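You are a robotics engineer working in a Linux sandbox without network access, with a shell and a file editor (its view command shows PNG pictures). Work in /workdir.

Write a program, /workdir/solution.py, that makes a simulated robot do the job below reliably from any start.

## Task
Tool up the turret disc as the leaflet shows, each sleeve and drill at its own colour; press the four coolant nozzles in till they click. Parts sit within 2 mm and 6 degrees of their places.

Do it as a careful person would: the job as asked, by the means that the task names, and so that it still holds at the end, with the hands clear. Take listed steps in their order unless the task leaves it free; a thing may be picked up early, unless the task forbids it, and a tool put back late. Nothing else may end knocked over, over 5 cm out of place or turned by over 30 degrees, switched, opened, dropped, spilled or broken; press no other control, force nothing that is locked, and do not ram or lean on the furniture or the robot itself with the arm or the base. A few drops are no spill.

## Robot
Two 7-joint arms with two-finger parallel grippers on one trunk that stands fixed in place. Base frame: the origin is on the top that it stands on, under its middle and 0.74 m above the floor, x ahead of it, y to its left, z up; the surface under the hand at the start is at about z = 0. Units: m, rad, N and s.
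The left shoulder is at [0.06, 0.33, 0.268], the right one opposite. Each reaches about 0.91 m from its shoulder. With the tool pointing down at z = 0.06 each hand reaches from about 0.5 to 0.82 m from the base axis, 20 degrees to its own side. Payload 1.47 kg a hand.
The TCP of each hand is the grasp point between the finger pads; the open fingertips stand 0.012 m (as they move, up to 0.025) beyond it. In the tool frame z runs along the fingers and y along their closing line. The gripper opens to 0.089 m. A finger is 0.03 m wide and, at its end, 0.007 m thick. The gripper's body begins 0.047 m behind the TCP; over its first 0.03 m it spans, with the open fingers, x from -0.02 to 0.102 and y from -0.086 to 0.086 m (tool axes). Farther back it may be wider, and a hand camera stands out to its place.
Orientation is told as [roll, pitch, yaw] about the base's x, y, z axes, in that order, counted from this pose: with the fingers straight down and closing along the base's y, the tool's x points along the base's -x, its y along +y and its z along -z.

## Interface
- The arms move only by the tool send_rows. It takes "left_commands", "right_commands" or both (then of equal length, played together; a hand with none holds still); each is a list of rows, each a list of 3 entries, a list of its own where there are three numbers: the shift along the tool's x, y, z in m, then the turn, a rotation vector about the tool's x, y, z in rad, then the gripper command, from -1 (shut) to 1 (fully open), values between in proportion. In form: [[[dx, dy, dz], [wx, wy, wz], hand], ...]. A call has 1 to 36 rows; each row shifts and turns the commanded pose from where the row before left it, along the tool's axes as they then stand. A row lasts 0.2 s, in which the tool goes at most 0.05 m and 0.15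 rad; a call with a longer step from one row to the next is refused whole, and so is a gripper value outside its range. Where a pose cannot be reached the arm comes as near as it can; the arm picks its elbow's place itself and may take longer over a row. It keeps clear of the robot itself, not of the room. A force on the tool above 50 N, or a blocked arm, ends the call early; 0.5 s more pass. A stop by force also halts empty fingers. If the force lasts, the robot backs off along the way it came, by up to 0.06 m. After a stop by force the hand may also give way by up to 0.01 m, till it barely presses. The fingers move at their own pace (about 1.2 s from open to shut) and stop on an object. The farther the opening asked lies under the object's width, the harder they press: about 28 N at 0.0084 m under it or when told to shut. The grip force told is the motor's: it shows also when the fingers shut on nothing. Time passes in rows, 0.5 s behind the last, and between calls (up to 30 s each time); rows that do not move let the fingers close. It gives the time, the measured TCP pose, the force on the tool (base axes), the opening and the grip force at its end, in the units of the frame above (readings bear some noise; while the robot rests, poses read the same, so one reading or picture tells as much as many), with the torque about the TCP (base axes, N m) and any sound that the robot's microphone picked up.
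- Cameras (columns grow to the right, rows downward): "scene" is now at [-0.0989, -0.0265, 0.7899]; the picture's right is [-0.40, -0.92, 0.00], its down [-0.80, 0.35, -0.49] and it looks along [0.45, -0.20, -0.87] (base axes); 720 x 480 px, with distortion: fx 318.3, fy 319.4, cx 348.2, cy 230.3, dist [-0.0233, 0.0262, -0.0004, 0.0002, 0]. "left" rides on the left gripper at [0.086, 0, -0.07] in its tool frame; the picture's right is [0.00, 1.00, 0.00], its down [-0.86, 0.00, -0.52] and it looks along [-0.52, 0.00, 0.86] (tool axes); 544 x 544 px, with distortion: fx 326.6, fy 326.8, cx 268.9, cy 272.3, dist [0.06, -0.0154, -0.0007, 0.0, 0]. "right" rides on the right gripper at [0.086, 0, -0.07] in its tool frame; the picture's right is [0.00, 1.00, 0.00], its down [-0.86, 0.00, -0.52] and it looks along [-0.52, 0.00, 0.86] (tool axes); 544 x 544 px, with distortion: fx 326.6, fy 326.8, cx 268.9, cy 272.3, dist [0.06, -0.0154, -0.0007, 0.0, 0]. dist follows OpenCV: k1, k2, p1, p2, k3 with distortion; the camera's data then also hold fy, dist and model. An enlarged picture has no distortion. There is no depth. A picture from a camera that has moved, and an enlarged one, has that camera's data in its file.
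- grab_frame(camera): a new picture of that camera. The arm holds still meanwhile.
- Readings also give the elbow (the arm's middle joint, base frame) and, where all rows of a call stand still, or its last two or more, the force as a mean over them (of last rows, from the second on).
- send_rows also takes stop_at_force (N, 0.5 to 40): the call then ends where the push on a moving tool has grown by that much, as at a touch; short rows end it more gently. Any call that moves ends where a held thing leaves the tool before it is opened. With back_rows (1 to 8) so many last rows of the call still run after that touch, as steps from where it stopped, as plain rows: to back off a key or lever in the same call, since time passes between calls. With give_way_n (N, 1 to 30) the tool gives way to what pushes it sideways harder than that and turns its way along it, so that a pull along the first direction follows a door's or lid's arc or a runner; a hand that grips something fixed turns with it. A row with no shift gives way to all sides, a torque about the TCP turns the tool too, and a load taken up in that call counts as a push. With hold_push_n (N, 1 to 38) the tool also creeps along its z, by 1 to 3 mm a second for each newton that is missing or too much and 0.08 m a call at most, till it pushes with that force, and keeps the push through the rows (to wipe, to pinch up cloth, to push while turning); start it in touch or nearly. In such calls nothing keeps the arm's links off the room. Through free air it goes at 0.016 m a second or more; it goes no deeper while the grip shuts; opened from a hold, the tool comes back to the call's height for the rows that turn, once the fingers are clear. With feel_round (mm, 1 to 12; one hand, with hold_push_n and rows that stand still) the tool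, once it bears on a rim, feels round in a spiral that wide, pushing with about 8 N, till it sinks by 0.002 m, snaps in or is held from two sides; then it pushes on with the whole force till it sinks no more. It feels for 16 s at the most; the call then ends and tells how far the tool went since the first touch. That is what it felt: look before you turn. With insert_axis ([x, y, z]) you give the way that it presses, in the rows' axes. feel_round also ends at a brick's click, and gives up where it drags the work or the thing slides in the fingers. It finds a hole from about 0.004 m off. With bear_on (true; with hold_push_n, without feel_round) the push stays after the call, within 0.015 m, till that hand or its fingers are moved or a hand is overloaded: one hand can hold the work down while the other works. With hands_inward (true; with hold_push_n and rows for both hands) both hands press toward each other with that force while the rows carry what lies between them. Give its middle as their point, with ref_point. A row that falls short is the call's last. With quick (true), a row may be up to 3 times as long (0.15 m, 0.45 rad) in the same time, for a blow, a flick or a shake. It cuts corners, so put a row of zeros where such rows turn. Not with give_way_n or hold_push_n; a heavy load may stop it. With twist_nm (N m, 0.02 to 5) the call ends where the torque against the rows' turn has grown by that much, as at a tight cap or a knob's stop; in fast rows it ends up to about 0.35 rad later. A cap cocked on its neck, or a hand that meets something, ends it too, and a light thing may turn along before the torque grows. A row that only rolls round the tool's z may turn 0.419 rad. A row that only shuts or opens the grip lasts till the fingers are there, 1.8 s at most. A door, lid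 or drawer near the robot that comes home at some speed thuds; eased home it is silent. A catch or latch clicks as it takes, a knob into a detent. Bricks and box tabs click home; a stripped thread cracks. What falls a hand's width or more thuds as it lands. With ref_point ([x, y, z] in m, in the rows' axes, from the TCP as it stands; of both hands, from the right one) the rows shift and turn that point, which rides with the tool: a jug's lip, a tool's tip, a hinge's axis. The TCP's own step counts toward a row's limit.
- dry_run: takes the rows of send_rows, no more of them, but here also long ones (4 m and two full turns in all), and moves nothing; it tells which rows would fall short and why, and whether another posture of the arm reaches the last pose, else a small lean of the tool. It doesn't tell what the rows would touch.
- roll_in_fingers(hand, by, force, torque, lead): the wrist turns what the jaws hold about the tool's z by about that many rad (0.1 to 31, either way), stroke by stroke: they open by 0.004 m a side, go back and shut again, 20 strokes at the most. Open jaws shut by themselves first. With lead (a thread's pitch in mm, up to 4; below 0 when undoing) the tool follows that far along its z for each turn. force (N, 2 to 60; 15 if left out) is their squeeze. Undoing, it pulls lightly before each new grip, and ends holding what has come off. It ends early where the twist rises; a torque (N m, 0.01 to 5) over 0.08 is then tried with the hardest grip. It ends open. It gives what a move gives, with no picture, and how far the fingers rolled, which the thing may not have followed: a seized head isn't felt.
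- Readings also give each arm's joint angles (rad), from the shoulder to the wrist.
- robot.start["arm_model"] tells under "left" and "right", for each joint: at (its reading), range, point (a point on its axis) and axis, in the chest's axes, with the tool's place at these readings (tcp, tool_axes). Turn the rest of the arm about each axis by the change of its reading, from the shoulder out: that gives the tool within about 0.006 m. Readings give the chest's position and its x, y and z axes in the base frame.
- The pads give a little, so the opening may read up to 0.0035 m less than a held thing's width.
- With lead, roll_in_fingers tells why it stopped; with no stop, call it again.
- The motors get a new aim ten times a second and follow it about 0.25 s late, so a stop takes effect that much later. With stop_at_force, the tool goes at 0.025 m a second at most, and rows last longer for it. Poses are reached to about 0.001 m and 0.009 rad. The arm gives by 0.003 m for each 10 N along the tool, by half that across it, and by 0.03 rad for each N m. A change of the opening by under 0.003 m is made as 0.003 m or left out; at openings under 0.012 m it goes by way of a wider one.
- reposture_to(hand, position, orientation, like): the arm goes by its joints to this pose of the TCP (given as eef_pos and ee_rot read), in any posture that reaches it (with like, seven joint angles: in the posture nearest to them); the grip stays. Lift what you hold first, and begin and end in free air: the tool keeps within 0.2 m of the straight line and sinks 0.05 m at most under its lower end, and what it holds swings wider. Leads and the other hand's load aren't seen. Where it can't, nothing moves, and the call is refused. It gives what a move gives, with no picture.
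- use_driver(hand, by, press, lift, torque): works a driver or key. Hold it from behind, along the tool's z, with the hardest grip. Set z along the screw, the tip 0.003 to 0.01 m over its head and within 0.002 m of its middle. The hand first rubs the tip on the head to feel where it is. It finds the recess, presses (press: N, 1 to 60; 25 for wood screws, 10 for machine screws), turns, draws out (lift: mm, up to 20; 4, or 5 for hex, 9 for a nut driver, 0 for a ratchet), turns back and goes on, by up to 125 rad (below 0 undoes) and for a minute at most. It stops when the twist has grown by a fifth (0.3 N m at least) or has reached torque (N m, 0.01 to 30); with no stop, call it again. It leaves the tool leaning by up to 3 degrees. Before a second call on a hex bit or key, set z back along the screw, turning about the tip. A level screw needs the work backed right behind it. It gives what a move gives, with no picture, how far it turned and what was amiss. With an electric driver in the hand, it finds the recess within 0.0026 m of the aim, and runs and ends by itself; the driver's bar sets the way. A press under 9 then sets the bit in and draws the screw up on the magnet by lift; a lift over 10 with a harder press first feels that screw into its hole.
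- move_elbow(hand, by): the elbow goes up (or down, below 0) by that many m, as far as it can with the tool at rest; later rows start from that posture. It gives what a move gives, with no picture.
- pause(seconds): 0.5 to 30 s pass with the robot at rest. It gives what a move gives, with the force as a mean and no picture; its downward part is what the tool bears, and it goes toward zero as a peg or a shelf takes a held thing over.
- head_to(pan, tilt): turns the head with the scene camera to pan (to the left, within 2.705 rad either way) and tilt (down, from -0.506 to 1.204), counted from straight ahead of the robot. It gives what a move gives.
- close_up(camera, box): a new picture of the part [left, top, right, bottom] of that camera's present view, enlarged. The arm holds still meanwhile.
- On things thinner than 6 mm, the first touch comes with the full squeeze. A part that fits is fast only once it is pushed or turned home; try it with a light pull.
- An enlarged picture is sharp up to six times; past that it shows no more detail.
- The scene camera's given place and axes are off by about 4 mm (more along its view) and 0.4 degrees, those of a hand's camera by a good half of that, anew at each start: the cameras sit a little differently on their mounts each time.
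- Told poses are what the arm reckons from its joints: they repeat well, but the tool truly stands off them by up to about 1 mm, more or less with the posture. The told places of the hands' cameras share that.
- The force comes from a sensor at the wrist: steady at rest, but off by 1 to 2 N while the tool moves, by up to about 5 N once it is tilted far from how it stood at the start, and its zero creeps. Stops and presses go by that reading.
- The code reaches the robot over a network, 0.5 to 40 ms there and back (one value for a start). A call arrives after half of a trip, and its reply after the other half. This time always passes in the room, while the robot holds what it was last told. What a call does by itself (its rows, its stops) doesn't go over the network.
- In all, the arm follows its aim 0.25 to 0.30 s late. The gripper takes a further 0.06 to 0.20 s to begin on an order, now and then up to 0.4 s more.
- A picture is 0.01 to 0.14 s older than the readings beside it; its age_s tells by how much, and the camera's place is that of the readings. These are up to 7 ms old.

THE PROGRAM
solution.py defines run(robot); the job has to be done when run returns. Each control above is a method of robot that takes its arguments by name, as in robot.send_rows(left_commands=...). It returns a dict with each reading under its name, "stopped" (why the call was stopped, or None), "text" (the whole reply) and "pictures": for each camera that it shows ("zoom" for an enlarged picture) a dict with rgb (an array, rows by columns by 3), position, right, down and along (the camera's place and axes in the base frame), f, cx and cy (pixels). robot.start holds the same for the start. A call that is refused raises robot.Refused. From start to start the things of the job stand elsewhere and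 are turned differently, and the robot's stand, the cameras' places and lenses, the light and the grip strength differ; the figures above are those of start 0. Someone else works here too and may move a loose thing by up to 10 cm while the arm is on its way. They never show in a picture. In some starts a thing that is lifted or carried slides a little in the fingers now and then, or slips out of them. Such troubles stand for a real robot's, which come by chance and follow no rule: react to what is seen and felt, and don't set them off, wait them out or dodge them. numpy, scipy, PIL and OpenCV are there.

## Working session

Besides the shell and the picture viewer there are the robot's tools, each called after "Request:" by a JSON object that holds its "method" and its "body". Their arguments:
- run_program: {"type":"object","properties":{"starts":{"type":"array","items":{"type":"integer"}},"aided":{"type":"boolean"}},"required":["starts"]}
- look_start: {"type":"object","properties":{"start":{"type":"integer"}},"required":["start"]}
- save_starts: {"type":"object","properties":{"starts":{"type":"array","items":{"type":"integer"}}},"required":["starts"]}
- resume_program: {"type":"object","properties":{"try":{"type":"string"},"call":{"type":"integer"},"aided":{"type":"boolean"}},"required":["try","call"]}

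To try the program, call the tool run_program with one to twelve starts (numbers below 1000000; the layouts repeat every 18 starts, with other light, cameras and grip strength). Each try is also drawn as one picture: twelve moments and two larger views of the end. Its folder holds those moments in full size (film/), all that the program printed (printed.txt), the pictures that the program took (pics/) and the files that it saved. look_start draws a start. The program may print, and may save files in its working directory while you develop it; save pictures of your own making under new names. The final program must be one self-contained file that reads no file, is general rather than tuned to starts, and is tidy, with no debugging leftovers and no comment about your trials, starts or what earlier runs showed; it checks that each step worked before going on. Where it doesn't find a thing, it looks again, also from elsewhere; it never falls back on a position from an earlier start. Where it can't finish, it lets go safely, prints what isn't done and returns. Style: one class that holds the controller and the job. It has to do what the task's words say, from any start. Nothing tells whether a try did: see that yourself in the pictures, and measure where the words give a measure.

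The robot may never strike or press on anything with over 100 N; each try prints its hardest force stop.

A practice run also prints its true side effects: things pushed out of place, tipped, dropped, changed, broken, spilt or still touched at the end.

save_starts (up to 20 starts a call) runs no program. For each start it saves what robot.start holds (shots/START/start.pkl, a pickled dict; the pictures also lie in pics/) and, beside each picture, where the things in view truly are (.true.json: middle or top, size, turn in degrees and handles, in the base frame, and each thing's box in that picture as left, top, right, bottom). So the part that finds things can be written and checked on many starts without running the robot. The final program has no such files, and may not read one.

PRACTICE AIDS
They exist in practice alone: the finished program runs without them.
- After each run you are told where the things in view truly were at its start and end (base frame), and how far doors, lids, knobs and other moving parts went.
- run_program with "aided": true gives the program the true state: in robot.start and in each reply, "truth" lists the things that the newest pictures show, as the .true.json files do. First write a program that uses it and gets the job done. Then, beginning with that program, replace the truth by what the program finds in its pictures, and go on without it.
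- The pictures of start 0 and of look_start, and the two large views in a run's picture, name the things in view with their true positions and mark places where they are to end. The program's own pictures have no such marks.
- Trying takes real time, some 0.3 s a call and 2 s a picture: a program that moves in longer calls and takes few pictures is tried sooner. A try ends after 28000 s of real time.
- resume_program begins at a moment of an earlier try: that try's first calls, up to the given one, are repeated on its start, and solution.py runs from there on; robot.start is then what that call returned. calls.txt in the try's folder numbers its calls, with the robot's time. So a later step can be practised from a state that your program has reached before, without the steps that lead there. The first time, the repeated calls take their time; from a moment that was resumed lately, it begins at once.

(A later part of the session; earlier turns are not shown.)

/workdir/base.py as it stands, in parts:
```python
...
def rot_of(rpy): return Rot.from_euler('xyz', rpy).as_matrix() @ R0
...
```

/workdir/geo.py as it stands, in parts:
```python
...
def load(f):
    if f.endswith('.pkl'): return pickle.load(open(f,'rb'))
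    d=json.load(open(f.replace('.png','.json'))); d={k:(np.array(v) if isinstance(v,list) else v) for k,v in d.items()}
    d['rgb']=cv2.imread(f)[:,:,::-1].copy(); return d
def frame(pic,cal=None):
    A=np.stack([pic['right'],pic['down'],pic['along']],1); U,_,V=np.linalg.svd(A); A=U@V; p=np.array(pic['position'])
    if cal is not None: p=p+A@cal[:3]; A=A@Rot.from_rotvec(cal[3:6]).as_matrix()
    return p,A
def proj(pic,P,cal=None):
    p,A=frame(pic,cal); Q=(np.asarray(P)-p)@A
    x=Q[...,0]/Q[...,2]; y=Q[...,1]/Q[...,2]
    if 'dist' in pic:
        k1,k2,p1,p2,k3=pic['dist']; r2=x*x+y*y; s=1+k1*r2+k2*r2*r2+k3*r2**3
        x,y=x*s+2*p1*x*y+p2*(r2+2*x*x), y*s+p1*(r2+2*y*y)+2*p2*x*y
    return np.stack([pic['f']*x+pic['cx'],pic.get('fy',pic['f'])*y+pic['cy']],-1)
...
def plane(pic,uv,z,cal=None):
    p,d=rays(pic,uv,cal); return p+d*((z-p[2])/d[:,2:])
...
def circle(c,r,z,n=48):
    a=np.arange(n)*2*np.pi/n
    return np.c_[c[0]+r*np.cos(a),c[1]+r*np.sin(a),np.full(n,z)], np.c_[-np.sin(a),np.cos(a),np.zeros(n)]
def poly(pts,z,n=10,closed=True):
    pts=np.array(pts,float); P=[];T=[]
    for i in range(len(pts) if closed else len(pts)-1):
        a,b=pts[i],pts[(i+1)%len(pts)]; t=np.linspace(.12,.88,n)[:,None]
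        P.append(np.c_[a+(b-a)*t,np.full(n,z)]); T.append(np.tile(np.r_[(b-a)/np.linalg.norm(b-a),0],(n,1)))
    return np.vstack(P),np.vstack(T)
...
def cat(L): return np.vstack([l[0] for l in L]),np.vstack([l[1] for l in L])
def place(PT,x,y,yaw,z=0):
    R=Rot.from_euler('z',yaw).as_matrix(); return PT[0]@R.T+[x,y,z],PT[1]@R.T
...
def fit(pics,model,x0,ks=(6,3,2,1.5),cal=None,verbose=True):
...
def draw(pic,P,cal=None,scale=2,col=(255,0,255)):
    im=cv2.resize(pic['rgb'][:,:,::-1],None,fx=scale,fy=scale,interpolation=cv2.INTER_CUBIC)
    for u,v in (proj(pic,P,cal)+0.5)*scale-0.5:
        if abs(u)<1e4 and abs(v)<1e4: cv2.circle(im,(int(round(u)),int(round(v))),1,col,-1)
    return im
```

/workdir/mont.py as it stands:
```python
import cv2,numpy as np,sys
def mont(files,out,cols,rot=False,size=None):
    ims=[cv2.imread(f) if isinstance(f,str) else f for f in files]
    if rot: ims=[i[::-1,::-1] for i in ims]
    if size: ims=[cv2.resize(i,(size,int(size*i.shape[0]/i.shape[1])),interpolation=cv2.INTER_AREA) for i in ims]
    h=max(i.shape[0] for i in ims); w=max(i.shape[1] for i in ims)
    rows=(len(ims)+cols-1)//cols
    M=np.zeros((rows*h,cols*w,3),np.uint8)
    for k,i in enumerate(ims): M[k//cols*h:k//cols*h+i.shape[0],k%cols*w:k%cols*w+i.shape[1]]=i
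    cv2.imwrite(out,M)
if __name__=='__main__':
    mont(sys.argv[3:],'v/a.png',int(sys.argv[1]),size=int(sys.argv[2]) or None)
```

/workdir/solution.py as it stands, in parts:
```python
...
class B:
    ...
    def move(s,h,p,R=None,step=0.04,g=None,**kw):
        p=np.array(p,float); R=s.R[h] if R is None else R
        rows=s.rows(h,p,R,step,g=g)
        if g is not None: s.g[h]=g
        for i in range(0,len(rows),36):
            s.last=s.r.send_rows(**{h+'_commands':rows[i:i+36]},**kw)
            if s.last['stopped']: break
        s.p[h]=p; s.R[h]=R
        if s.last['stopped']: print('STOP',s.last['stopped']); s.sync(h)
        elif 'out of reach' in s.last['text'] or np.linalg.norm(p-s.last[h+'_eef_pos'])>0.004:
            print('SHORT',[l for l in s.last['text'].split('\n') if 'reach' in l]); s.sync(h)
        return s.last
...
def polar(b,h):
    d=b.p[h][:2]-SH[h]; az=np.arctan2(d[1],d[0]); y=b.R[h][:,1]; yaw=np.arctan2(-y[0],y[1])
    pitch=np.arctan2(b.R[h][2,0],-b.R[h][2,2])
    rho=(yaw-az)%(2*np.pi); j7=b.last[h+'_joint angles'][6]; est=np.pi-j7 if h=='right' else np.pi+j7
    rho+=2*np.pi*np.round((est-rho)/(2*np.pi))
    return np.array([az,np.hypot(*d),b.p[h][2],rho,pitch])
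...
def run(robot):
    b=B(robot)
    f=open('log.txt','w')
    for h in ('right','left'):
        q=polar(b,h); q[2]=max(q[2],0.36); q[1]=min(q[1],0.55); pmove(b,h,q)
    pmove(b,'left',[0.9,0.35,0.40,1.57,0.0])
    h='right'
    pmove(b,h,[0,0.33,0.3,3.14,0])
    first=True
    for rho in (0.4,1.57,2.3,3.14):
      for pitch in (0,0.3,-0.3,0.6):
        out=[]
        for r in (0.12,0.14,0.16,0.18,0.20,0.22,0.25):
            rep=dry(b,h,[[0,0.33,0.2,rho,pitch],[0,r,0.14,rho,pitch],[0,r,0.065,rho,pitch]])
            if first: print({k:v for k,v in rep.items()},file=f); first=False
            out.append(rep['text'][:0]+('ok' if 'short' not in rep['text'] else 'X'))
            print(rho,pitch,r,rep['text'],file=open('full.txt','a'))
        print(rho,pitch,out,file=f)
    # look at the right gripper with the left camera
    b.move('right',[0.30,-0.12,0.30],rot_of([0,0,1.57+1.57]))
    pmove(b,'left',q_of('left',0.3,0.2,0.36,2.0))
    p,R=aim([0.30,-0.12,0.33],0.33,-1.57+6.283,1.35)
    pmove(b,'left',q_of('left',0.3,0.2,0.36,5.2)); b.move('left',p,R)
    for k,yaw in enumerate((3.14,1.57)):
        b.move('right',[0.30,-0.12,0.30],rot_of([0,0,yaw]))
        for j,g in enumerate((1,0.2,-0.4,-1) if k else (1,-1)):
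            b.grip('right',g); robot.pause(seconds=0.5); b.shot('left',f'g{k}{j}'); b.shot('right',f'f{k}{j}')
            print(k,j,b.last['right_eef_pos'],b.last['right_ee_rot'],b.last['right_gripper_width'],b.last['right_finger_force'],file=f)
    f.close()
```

View /workdir/v/a.png

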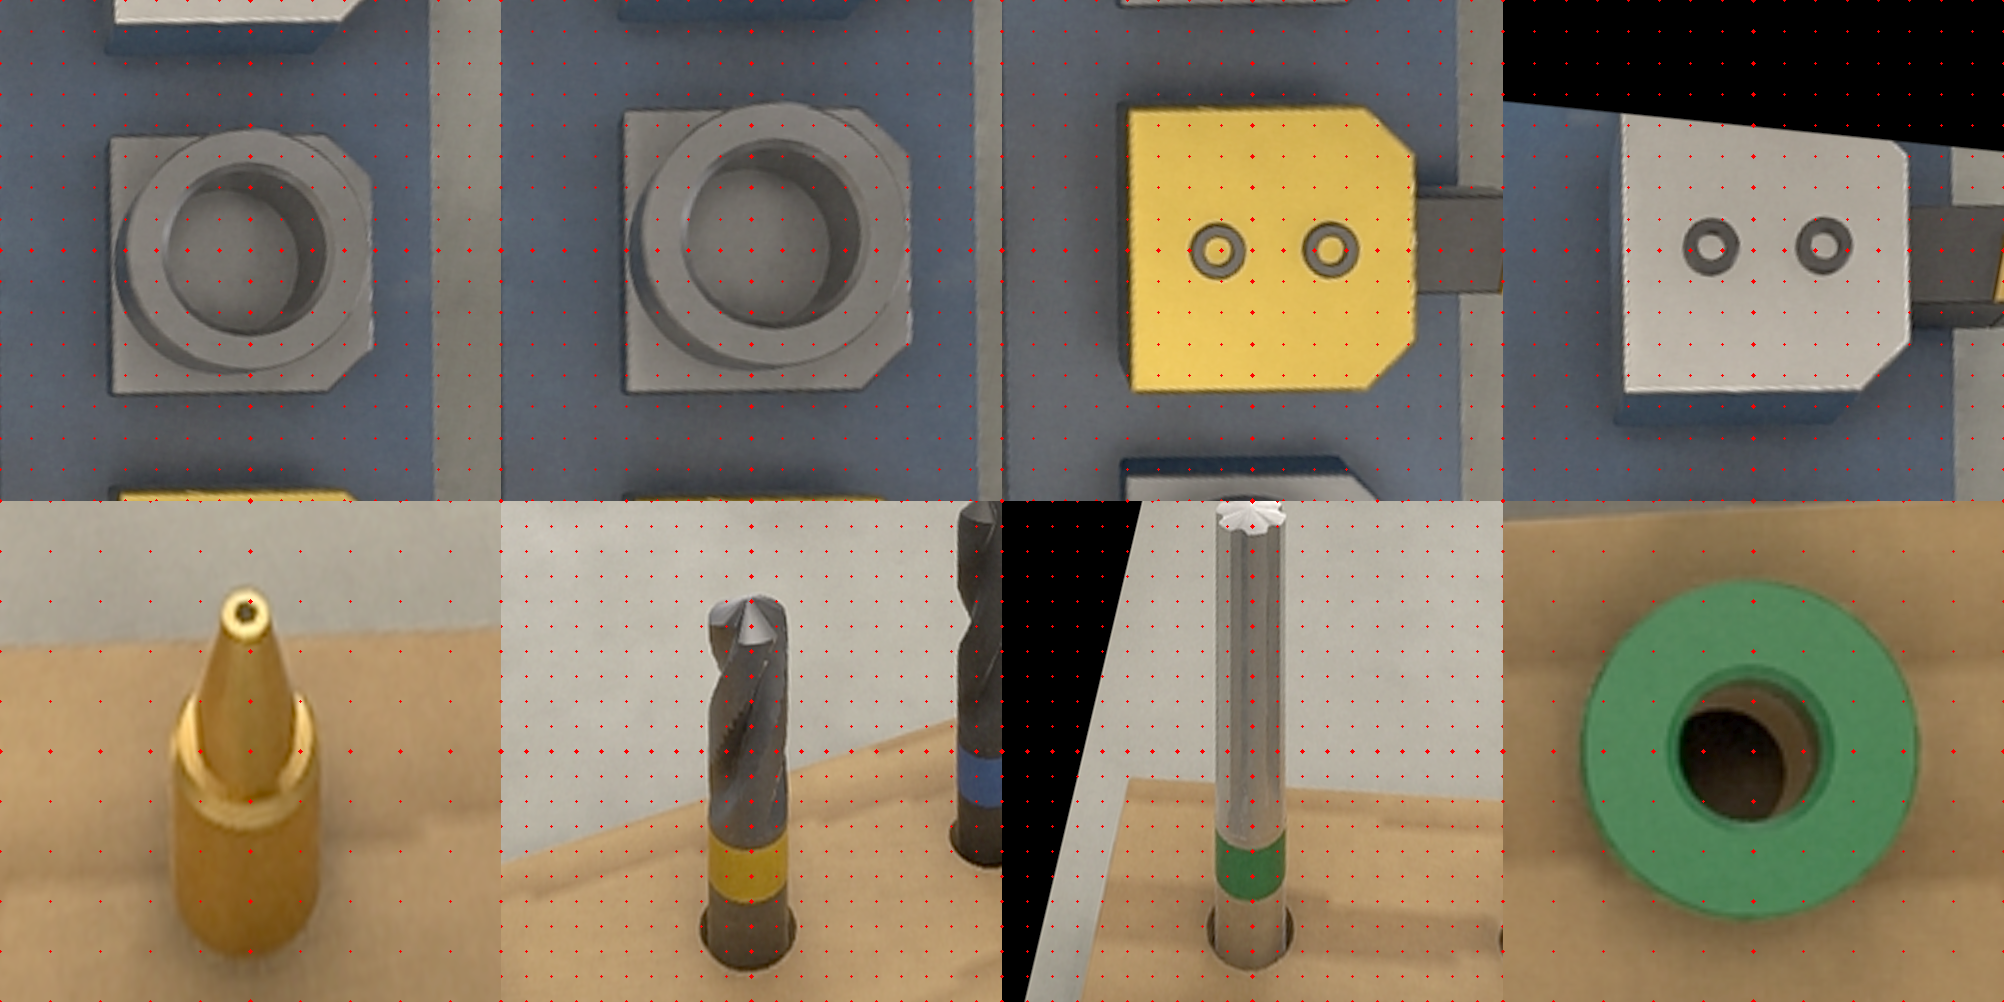

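```bash
cd /workdir; cat > m2.py <<'EOF'
from geo import *
from mont import mont
R='runs/005_start0/'; cal=np.load('cal0.npy'); L=lambda n:load(R+n+'.pkl')
np.set_printoptions(precision=5,suppress=True,linewidth=150)
rect=lambda a,b,c,d,z,n=20: poly([(a,c),(b,c),(b,d),(a,d)],z,n)
# rack: origin between the sleeves' row, x toward nozzles
def rack(x):
    cx,cy,yaw,z,a,b,l,pitch,ro=x
    Ls=[rect(a,b,-l,l,z)]+[circle((0,(k-1.5)*pitch),ro,0.0375) for k in range(4)]
    return place(cat(Ls),cx,cy,yaw)
S=[L(f's{i}') for i in range(5)]+[L(f'sz{i}') for i in range(5)]
x=fit(S,rack,[0.232,-0.5413,np.radians(-87),0.028,-0.025,0.075,0.115,0.056,0.0168],ks=(8,5,3,2,1.5),cal=cal); print('rack',x); xr=x
def noz(x):
    return place(cat([circle((x[0],(k-1.5)*0.056),0.0012,x[1],12) for k in range(4)]),*xr[:3])
print('nozzle',fit(S[5:],noz,[0.05,0.054],ks=(3,2,1.5),cal=cal))
def block(x):
    cx,cy,yaw,z,a,l=x
    return place(rect(-a,a,-l,l,z),cx,cy,yaw)
W=[L(f'w{i}') for i in range(3)]+[L(f'wz{i}') for i in range(3)]
xb=fit(W,block,[0.304,0.096,np.radians(-73),0.034,0.03,0.115],ks=(10,5,3,2,1.5),cal=cal); print('block',xb)
U=[L(f't{i}') for i in range(4)]+[L(f'tz{i}') for i in range(4)]
xc=fit(U,block,[0.332,-0.398,np.radians(-84),0.04,0.04,0.13],ks=(8,5,3,2,1.5),cal=cal); print('carrier',xc)
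ims=[draw(S[0],rack(xr)[0],cal,1),draw(W[0],block(xb)[0],cal,1)]
# leaflet
D=[L(f'd{i}') for i in range(9)]
p=load('runs/006_start2/R1.pkl'); ims.append(p['rgb'][:,:,::-1])
p=load('runs/006_start1/L0.pkl'); ims.append(p['rgb'][:,:,::-1])
mont(ims,'v/a.png',4)
# radial profiles
def radial(pic,c,z,r0,r1,a0=0,a1=2*np.pi):
    r=np.arange(r0,r1,0.00005); a=np.linspace(a0,a1,60)
    P=np.stack([c[0]+r[:,None]*np.cos(a),c[1]+r[:,None]*np.sin(a),np.full((len(r),60),z)],-1); uv=proj(pic,P,cal).astype(np.float32)
    im=cv2.remap(pic['rgb'].astype(np.float32),uv[...,0],uv[...,1],cv2.INTER_CUBIC); g=np.linalg.norm(im[2:]-im[:-2],axis=2).mean(1)
    return [(round(r[i+1]*1000,2),round(float(g[i]),1)) for i in range(1,len(g)-1) if g[i]>g[i-1] and g[i]>=g[i+1] and g[i]>0.6]
EOF
python3 m2.py
```

```text
n 2582 med 0.3715255181230968
rack [ 0.2319  -0.5411  -1.51377  0.02787 -0.02584  0.07379  0.11483  0.05606  0.01688]
n 235 med 0.4926356177855646
nozzle [0.05001 0.05429]
n 453 med 0.2212328291992088
block [ 0.3036   0.09623 -1.26628  0.0341   0.03478  0.1147 ]
n 541 med 0.26881825183650887
carrier [ 0.33227 -0.39825 -1.46027  0.0395   0.03984  0.12994]
```

View /workdir/v/a.png

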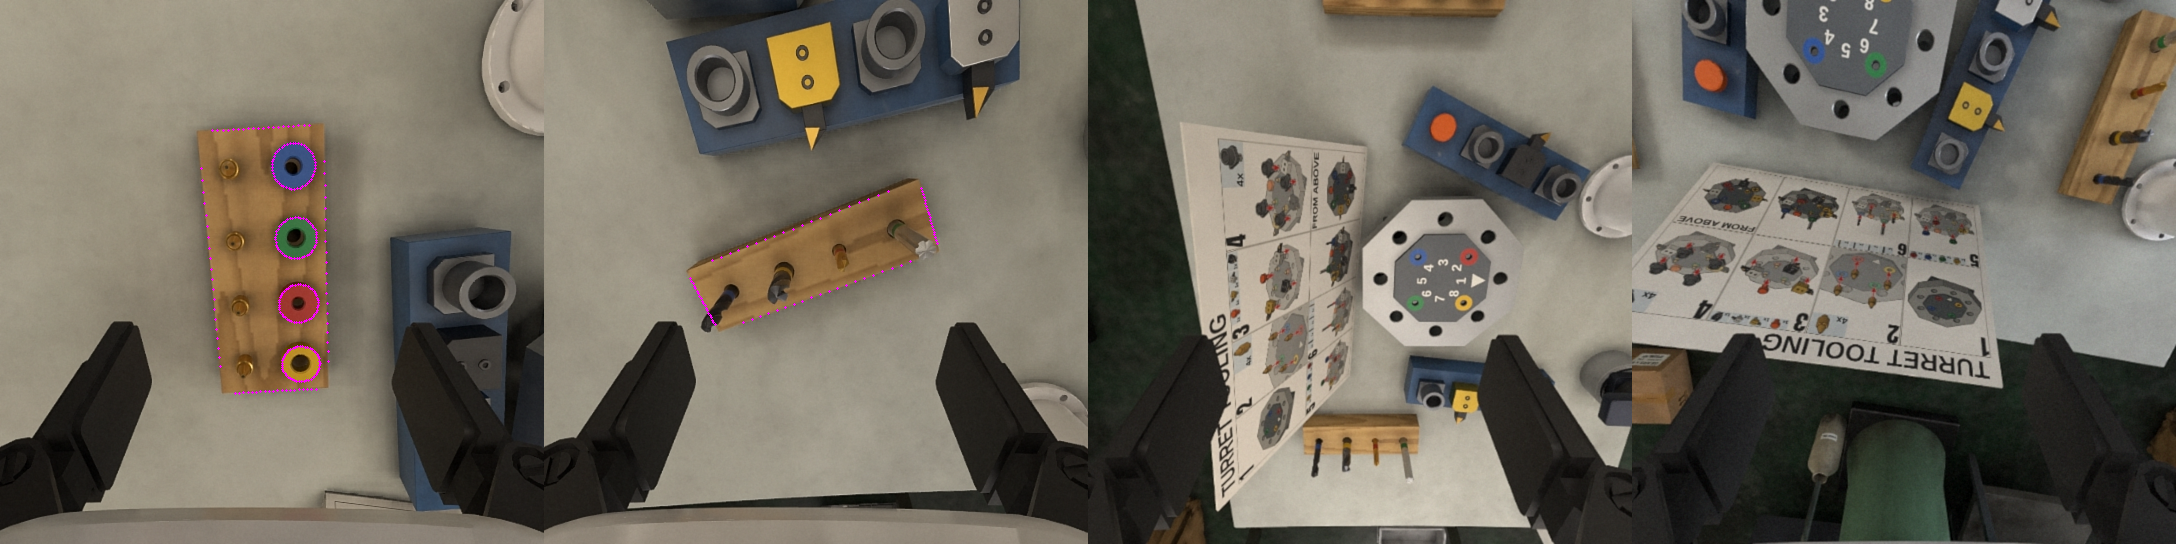

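```bash
cd /workdir; cat > m3.py <<'EOF'
from geo import *
from mont import mont
np.set_printoptions(precision=4,suppress=True,linewidth=150)
def leaf(x,n=20):
    cx,cy,yaw,w,y0,y1,h=x
    c=np.array([[-w,y0,0.002],[w,y0,0.002],[w,y1,h],[-w,y1,h]]);P=[];T=[]
    for i in range(4):
        a,b=c[i],c[(i+1)%4]; P.append(a+(b-a)*np.linspace(.05,.95,n)[:,None]); T.append(np.tile((b-a)/np.linalg.norm(b-a),(n,1)))
    return place((np.vstack(P),np.vstack(T)),cx,cy,yaw)
ims=[]
for s,c,yaw,names in ((2,(0.573,-0.209),-94,('R1','R3')),(1,(0.522,0.095),-43,('L0','R3','R2'))):
    pics=[load(f'runs/006_start{s}/{n}.pkl') for n in names]
    x=fit(pics,lambda y:leaf([*c,np.radians(yaw),*y]),[0.21,-0.0965,0.03,0.265],ks=(20,12,6,3,2)); print(x)
    res=0.0005; u,v=np.meshgrid(np.arange(-0.22,0.22,res),np.arange(1.03,-0.03,-res/0.3))
    P=np.stack([u,x[1]+(x[2]-x[1])*v,x[3]*v],-1)@Rot.from_euler('z',yaw,degrees=True).as_matrix().T+[*c,0]
    uv=proj(pics[0],P).astype(np.float32); im=cv2.remap(pics[0]['rgb'][:,:,::-1],uv[...,0],uv[...,1],cv2.INTER_CUBIC)
    for a in np.arange(-0.2,0.21,0.05):
        for b in np.arange(0,1.01,0.1): cv2.circle(im,(int((a+0.22)/res),int((1.03-b)/(res/0.3))),2,(0,0,255),-1)
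    ims.append(im)
mont(ims,'v/a.png',2)
EOF
python3 m3.py
```

```text
n 106 med 0.5868307658525591
[ 0.2102 -0.0784  0.046   0.2459]
n 99 med 0.805886391585291
[ 0.194  -0.0819  0.0213  0.2776]
```

View /workdir/v/a.png

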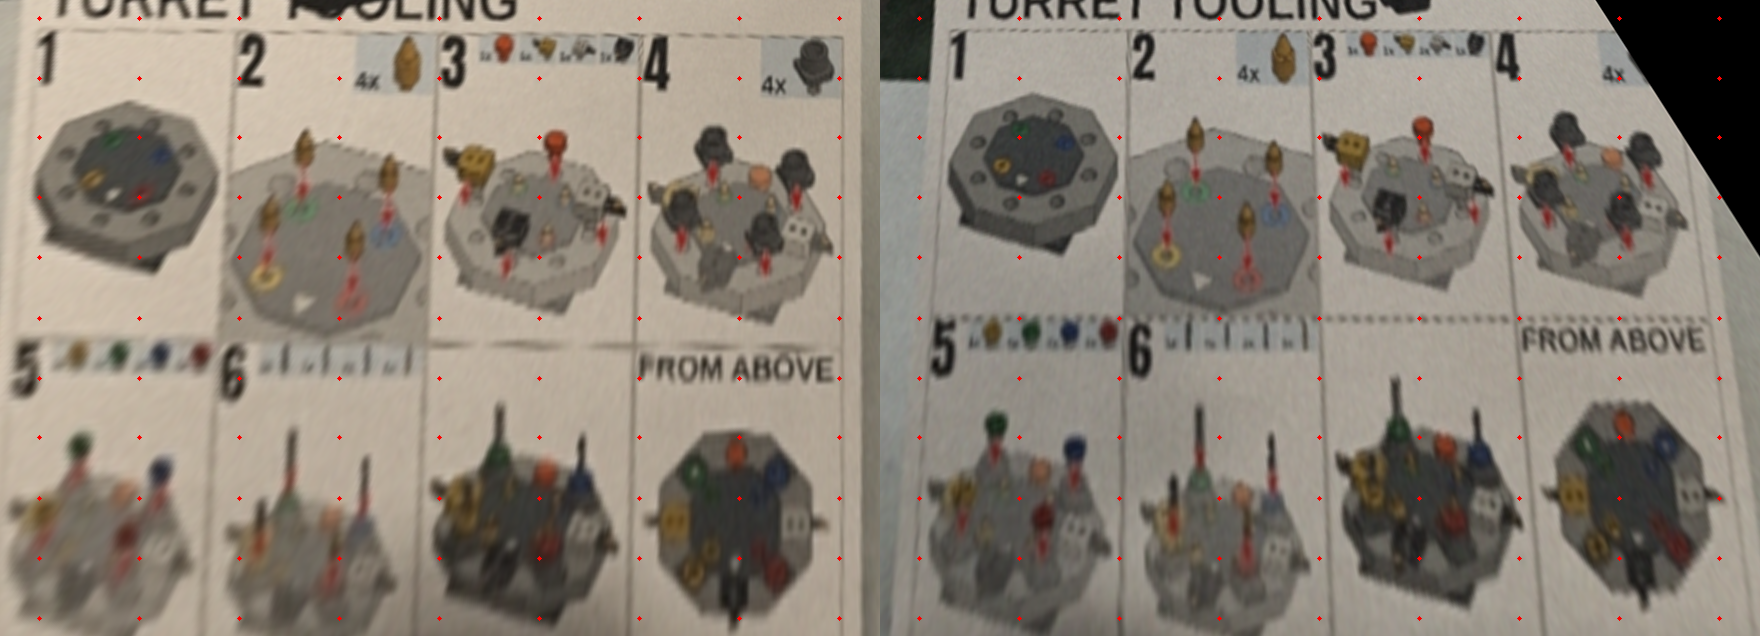

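```bash
cd /workdir; cat >> m3.py <<'EOF'
p=load('runs/006_start2/R1.pkl'); Rz=Rot.from_euler('z',-94,degrees=True).as_matrix()
for uv,z in (((94,123),0.265),((130,505),0.265),((279,146),0.002),((264,386),0.002)):
    print((plane(p,uv,z)[0]-[0.573,-0.209,0])@Rz)
EOF
sed -i 's/x=fit(pics.*/x=fit(pics,lambda y:leaf([*c,np.radians(yaw),*y]),[0.21,-0.096,0.069,0.265],ks=(6,3,2)); print(x)/' m3.py; python3 m3.py
```

```text
n 97 med 0.5333677556072332
[ 0.2105 -0.0926  0.0699  0.2594]
n 128 med 0.6022310105451361
[ 0.2136 -0.0949  0.0723  0.2597]
[0.2094 0.0575 0.265 ]
[-0.2048  0.0594  0.265 ]
[ 0.2102 -0.0936  0.002 ]
[-0.2399 -0.0977  0.002 ]
```

View /workdir/v/a.png

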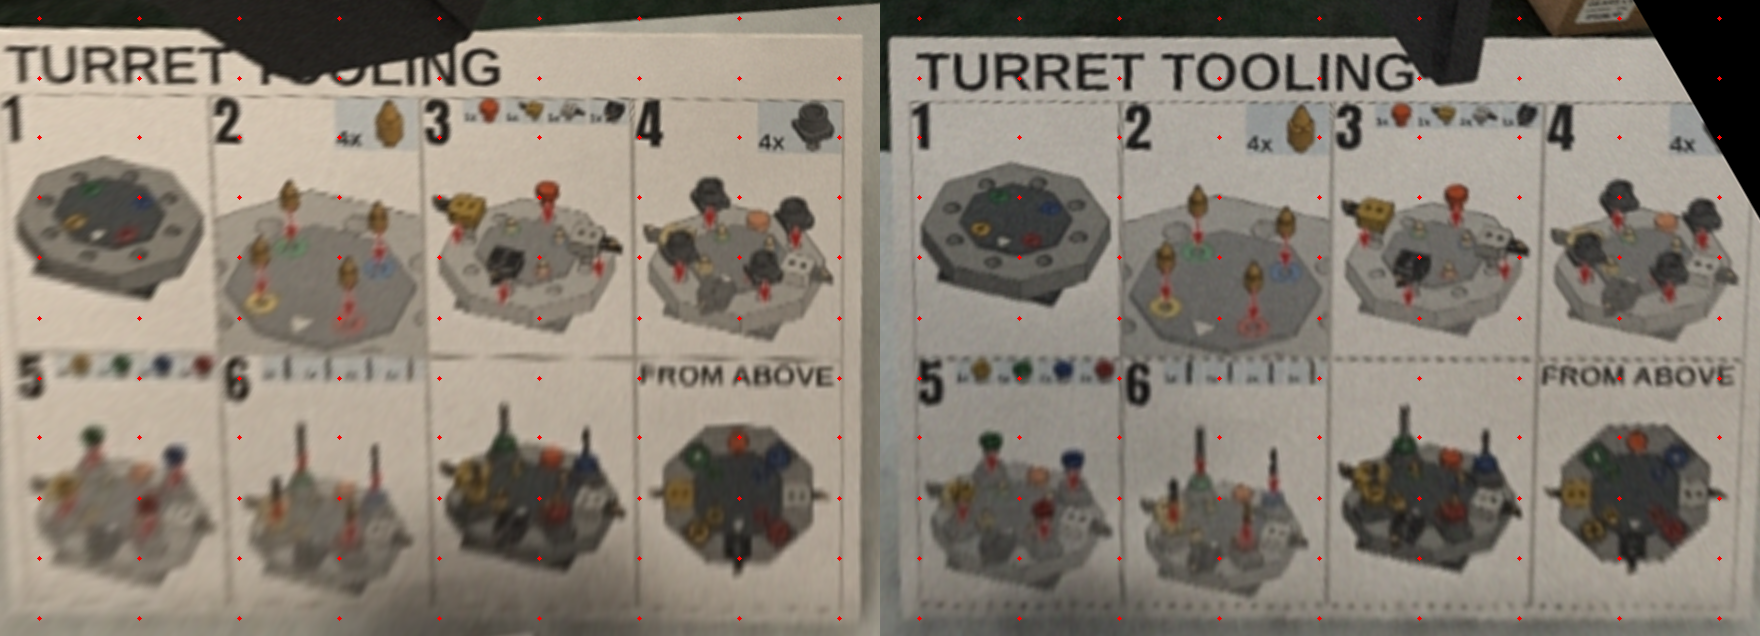

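```bash
cd /workdir; python3 - <<'EOF'
from geo import *
from base import rot_of
np.set_printoptions(precision=4,suppress=True,linewidth=150)
for h in ('left','right'):
  A1=[];A2=[];P=[]
  for s in range(18):
    d=pickle.load(open(f'shots/{s}/start.pkl','rb')); p,A=frame(d['pictures'][h]); m=d['arm_model'][h]
    Rm=np.array(d['chest axes']).T@np.array(m['tool_axes']).T; Re=rot_of(d[h+'_ee_rot'])
    N=np.array([[0,1,0],[-np.cos(.543),0,-np.sin(.543)],[-np.sin(.543),0,np.cos(.543)]]).T
    A1.append(Rot.from_matrix(Rm.T@A@N.T).as_rotvec()); A2.append(Rot.from_matrix(Re.T@A@N.T).as_rotvec())
    P.append((p-d[h+'_eef_pos'])@(A@N.T))
  for a in (A1,A2,P): print(h,np.mean(a,0),np.std(a,0))
print({k:(d['pictures']['left'][k]) for k in ('f','cx','cy','dist')})
EOF
```

```text
left [-0.0001 -0.0006  0.0001] [0.0011 0.0006 0.001 ]
left [-0.0001 -0.0005  0.0003] [0.0013 0.0008 0.0008]
left [ 0.0858 -0.0014 -0.0702] [0.0001 0.0002 0.0002]
right [-0.0001 -0.0005  0.    ] [0.0011 0.0006 0.001 ]
right [-0.0001 -0.0003  0.0003] [0.001  0.0007 0.0012]
right [ 0.086  -0.0015 -0.0711] [0.0002 0.0002 0.0001]
{'f': 326.6, 'cx': 268.9, 'cy': 272.3, 'dist': array([ 0.06  , -0.0154, -0.0007,  0.    ,  0.    ])}
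```

```bash
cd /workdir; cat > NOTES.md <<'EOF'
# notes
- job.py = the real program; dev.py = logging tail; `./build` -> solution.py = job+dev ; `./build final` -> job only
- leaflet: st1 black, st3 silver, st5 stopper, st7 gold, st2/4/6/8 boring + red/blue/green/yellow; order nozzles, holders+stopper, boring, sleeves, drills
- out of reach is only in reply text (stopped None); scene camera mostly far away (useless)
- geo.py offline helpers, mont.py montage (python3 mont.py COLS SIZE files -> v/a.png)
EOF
cat > job.py <<'EOF'
"""Tools up the turret disc as the leaflet shows.

The hand cameras find the disc, the carriers and the racks by colour, and measure them by
fitting their edges.  Each part is then picked, measured in the fingers, set into its
hole under a force guard, and looked at once more where it sits.
"""
import itertools
from types import SimpleNamespace as Record

import cv2
import numpy as np
from scipy.optimize import least_squares, linear_sum_assignment
from scipy.spatial import ConvexHull
from scipy.spatial.transform import Rotation

PI = np.pi
HANDS = ("left", "right")
OPEN = 0.089
DOWN = np.diag([-1.0, 1.0, -1.0])

# The leaflet: stations count anticlockwise from the arrow.
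HOLDER_STATIONS = {"stopper": 5, "gold holder": 7, "silver holder": 3, "black holder": 1}
COLOUR_STATIONS = {"red": 2, "yellow": 8, "blue": 4, "green": 6}

# The kit, in metres.
DISC_TOP, HUB_TOP, STATION_CIRCLE, NOZZLE_CIRCLE = 0.070, 0.078, 0.0913, 0.053
CARRIER_TOP, RACK_TOP, BLOCK_TOP = 0.040, 0.028, 0.034
CARRIER_SLOTS = (-0.093, -0.031, 0.031, 0.093)
RACK_SLOTS = (-0.084, -0.028, 0.028, 0.084)
SLEEVE_ROW, NOZZLE_ROW = -0.024, 0.026
BORE_FLOOR, BORE_TOP, FLANGE = 0.012, 0.036, 0.010
DRILL_FOOT, DRILL_BAND = 0.008, (0.038, 0.048)
DRILLS = {"green": (0.007, 0.110), "red": (0.005, 0.082), "yellow": (0.008, 0.092), "blue": (0.006, 0.102)}
SLEEVES = ("blue", "green", "red", "yellow")
CARRIERS = {"gold carrier": ("boring holder", "gold holder", "boring holder", "silver holder"),
            "orange carrier": ("boring holder", "black holder", "boring holder", "stopper")}
BIT_ENDS = {"black holder": 0.052, "gold holder": 0.056, "silver holder": 0.060}
PAINT = {"table": (160, 160, 150), "steel": (150, 148, 145), "hub": (80, 82, 84), "hole": (35, 35, 33),
         "carrier": (52, 72, 102), "wood": (165, 122, 68), "paper": (175, 170, 160), "print": (95, 92, 86),
         "red": (180, 55, 50), "yellow": (205, 160, 40), "blue": (52, 85, 160), "green": (52, 130, 75),
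         "boring holder": (95, 93, 92), "black holder": (55, 54, 54), "gold holder": (215, 175, 55),
         "silver holder": (195, 190, 185), "stopper": (210, 90, 38)}


class Trouble(Exception):
    """A step did not work out."""


# ---------------------------------------------------------------- geometry

def frame(position=(0, 0, 0), axes=np.eye(3)):
    pose = np.eye(4)
    pose[:3, :3], pose[:3, 3] = axes, position
    return pose


def nudge(step):
    """The pose of a shift and a rotation vector."""
    return frame(step[:3], Rotation.from_rotvec(step[3:]).as_matrix())


def step_of(pose):
    return np.r_[pose[:3, 3], Rotation.from_matrix(pose[:3, :3]).as_rotvec()]


def upright(x=0.0, y=0.0, z=0.0, yaw=0.0):
    return nudge([x, y, z, 0, 0, yaw])


def raised(pose, height):
    return upright(z=height) @ pose


def tool_axes(yaw, tilt):
    return Rotation.from_euler("yz", [tilt, yaw]).as_matrix() @ DOWN


def inverse(pose):
    return frame(-pose[:3, 3] @ pose[:3, :3], pose[:3, :3].T)


def moved(pose, points):
    return np.asarray(points) @ pose[:3, :3].T + pose[:3, 3]


def yaw_of(pose):
    return np.arctan2(-pose[0, 1], pose[1, 1])


def wrapped(angle):
    return (angle + PI) % (2 * PI) - PI


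def polygon(radius, count, centre=(0, 0)):
    angles = (np.arange(count) + 0.5) * 2 * PI / count
    return np.c_[np.cos(angles), np.sin(angles)] * radius + centre


def rectangle(x0, x1, y0, y1):
    return np.array([(x0, y0), (x1, y0), (x1, y1), (x0, y1)])


def level(outline, z):
    return np.c_[outline, np.full(len(outline), z)]


def prism(outline, z0, z1):
    return np.vstack([level(outline, z0), level(outline, z1)])


def line_edge(a, b, pitch=0.0015):
    """Points along an edge, each with its direction."""
    a, b = np.array(a, float), np.array(b, float)
    length = np.linalg.norm(b - a)
    count = max(1, int(length / pitch))
    points = a + (b - a) * ((np.arange(count) + 0.5) / count)[:, None]
    return np.c_[points, np.tile((b - a) / length, (count, 1))]


def loop_edge(outline, z, pitch=0.0015):
    corners = level(outline, z)
    return np.vstack([line_edge(a, b, pitch) for a, b in zip(corners, np.roll(corners, -1, 0))])


def ring_edge(radius, z, centre=(0, 0)):
    unit = polygon(1.0, max(16, int(2 * PI * radius / 0.0015)))
    return np.c_[level(unit * radius + centre, z), level(unit[:, ::-1] * (-1, 1), 0)]


def hole_edge(radius, z, centre=(0, 0), chamfer=0.001):
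    return np.vstack([ring_edge(radius + chamfer, z, centre), ring_edge(radius, z - chamfer, centre)])


def make_shape(solids=(), edges=(), turned=(), **facts):
    """A body of convex solids and of turned sections (radius and height at either end)."""
    solids = list(solids) + [np.vstack([level(polygon(r0, 16), z0), level(polygon(r1, 16), z1)])
                             for r0, z0, r1, z1 in turned]
    planes = [np.unique(ConvexHull(solid).equations.round(6), axis=0) for solid in solids]
    return Record(corners=np.vstack(solids), planes=planes, turned=turned,
                  edges=np.vstack(edges) if len(edges) else np.zeros((0, 6)), **facts)


def station_pose(number, circle=STATION_CIRCLE, z=DISC_TOP):
    return upright(yaw=(number - 1) * PI / 4) @ upright(circle, 0, z)


def part_shapes():
    """The parts, each with its origin where it rests on its axis and with x outward.

    stem: how far it reaches under the origin; width: where it is gripped; tips: the height
    of the fingertips; keyed: whether its turn matters.
    """
    body = np.array([(-0.02, -0.023), (0.018, -0.023), (0.026, -0.015), (0.026, 0.015), (0.018, 0.023),
                     (-0.02, 0.023)])
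    shank = (0.01, -0.034, 0.01, 0)
    shapes = {
        "nozzle": make_shape(
            turned=[(0.0035, -0.007, 0.0035, 0), (0.0075, 0, 0.0075, 0.013), (0.005, 0.014, 0.0025, 0.026)],
            edges=[ring_edge(0.0075, 0), ring_edge(0.0075, 0.013), ring_edge(0.0065, 0.014),
                   ring_edge(0.0025, 0.026), ring_edge(0.0012, 0.026)],
            stem=0.007, top=0.026, width=0.015, tips=0.003, keyed=False),
        "stopper": make_shape(
            turned=[(0.01, -0.022, 0.01, 0), (0.017, 0, 0.017, 0.014)],
            edges=[ring_edge(0.017, 0), ring_edge(0.017, 0.013), ring_edge(0.016, 0.014)],
            stem=0.022, top=0.014, width=0.034, tips=0.003, keyed=False),
        "boring holder": make_shape(
            solids=[prism(body, 0, BORE_FLOOR)], turned=[shank, (0.02, BORE_FLOOR, 0.02, BORE_TOP)],
            edges=[loop_edge(body, 0), loop_edge(body, BORE_FLOOR), ring_edge(0.02, BORE_FLOOR),
                   ring_edge(0.02, BORE_TOP - 0.001), ring_edge(0.019, BORE_TOP), hole_edge(0.0125, BORE_TOP)],
            stem=0.034, top=BORE_TOP, width=0.040, tips=0.016, keyed=True)}
    for name, end in BIT_ENDS.items():
        shapes[name] = make_shape(
            solids=[prism(body, 0, 0.024), prism(rectangle(0.026, end, -0.009, 0.009), 0.003, 0.02)], turned=[shank],
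            edges=[loop_edge(body, 0), loop_edge(body, 0.024)] + [line_edge((*c, 0), (*c, 0.024)) for c in body]
            + [ring_edge(r, 0.0245, (x, 0)) for x in (-0.006, 0.012) for r in (0.0045, 0.0022)],
            stem=0.034, top=0.024, width=0.046, tips=0.008, keyed=True)
    for colour, (radius, length) in DRILLS.items():
        shapes[colour + " sleeve"] = make_shape(
            turned=[(0.012, -0.021, 0.012, 0), (0.017, 0, 0.017, FLANGE)],
            edges=[ring_edge(0.017, 0), ring_edge(0.017, FLANGE - 0.0005), hole_edge(radius + 0.0005, FLANGE)],
            stem=0.021, top=FLANGE, width=0.034, tips=0.002, keyed=False)
        shapes[colour + " drill"] = make_shape(
            turned=[(radius, 0, radius, length)], edges=[ring_edge(radius, z) for z in (0.0005, *DRILL_BAND)],
            stem=0.0, top=length, width=2 * radius, tips=length - 0.032, keyed=False)
    return shapes


def fixture_shapes():
    def slab(half_x, half_y, top):
        outline = rectangle(-half_x, half_x, -half_y, half_y)
        return make_shape([prism(outline, 0, top)], [loop_edge(outline, top, 0.002)], top=top, half=(half_x, half_y))

    rim, hub = polygon(0.12 / np.cos(PI / 8), 8), polygon(0.071 / np.cos(PI / 8), 8)
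    edges = [loop_edge(rim, DISC_TOP, 0.003), loop_edge(hub, HUB_TOP, 0.002), loop_edge(hub, DISC_TOP, 0.002)]
    edges += [hole_edge(0.0105, DISC_TOP, station_pose(n)[:2, 3]) for n in range(1, 9)]
    for number in COLOUR_STATIONS.values():
        centre = station_pose(number, NOZZLE_CIRCLE)[:2, 3]
        edges += [ring_edge(0.013, HUB_TOP, centre), ring_edge(0.005, HUB_TOP, centre)]
    stand = [(x, y, z) for x in (-0.21, 0.21) for y, z in ((-0.097, 0), (0.097, 0), (0.053, 0.265), (0.058, 0.265))]
    shapes = {name: slab(0.04, 0.13, CARRIER_TOP) for name in CARRIERS}
    shapes.update(
        disc=make_shape([prism(rim, 0, DISC_TOP), prism(hub, DISC_TOP, HUB_TOP)], edges, top=HUB_TOP, half=(0.1, 0.1)),
        rack=slab(0.05, 0.115, RACK_TOP), block=slab(0.035, 0.115, BLOCK_TOP), leaflet=make_shape([np.array(stand)]))
    return shapes


def fingertip(opening):
    """How far the fingertips stand beyond the TCP; they swing on links."""
    return np.sqrt(0.055 ** 2 - (opening / 2 - 0.009) ** 2) - 0.030


def gripper_boxes(opening):
    """The gripper as boxes (x0, x1, y0, y1, z0, z1) in the tool frame."""
    tip, pad = fingertip(opening), opening / 2
    finger = [(-0.015, 0.015, pad, pad + 0.007, tip - 0.012, tip),
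              (-0.0155, 0.0155, pad, pad + 0.013, tip - 0.040, tip - 0.012),
              (-0.015, 0.015, pad - 0.003, pad + 0.022, tip - 0.055, tip - 0.040),
              (-0.010, 0.010, pad - 0.005, pad + 0.043, tip - 0.090, tip - 0.055)]
    return finger + [(x0, x1, -y1, -y0, z0, z1) for x0, x1, y0, y1, z0, z1 in finger] + [
        (-0.028, 0.028, -0.051, 0.051, -0.08, -0.045), (-0.056, 0.04, -0.051, 0.051, -0.19, -0.08),
        (0.072, 0.12, -0.02, 0.02, -0.11, -0.058)]


def box_planes(box):
    return np.c_[np.repeat(np.eye(3), 2, 0) * np.tile([-1, 1], 3)[:, None], np.array(box) * np.tile([1, -1], 3)]


def box_points(box, pitch):
    spans = [np.linspace(a, b, int(np.ceil((b - a) / pitch)) + 1) for a, b in np.reshape(box, (3, 2))]
    return np.array(list(itertools.product(*spans)))


def colour_features(rgb):
    """Brightness and two colour differences in logarithms, so that a cast is only an offset."""
    logs = np.log(np.asarray(rgb, np.float32) + 12)
    return (logs @ np.array([[0.2, 1, 0.5], [0.2, -1, 0.5], [0.2, 0, -1]])).astype(np.float32)


def sample(image, uv):
    uv = np.asarray(uv, np.float32)
    flat = uv.reshape(-1, uv.shape[-2], 2)
    values = cv2.remap(image, flat[..., 0], flat[..., 1], cv2.INTER_LINEAR, borderMode=cv2.BORDER_REPLICATE)
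    return values.reshape(*uv.shape[:-1], -1)


def project(view, points):
    local = moved(inverse(view.eye), points)
    return local[..., :2] / np.maximum(local[..., 2:], 1e-3) * view.f + view.centre


class TurretJob:
    """The controller of both arms and the job they do."""

    def __init__(self, robot):
        self.robot = robot
        self.readings = dict(robot.start)
        self.shapes = {**part_shapes(), **fixture_shapes()}
        self.fixtures, self.parts = {}, []
        self.held = self.in_hand = None
        self.hand = "right"
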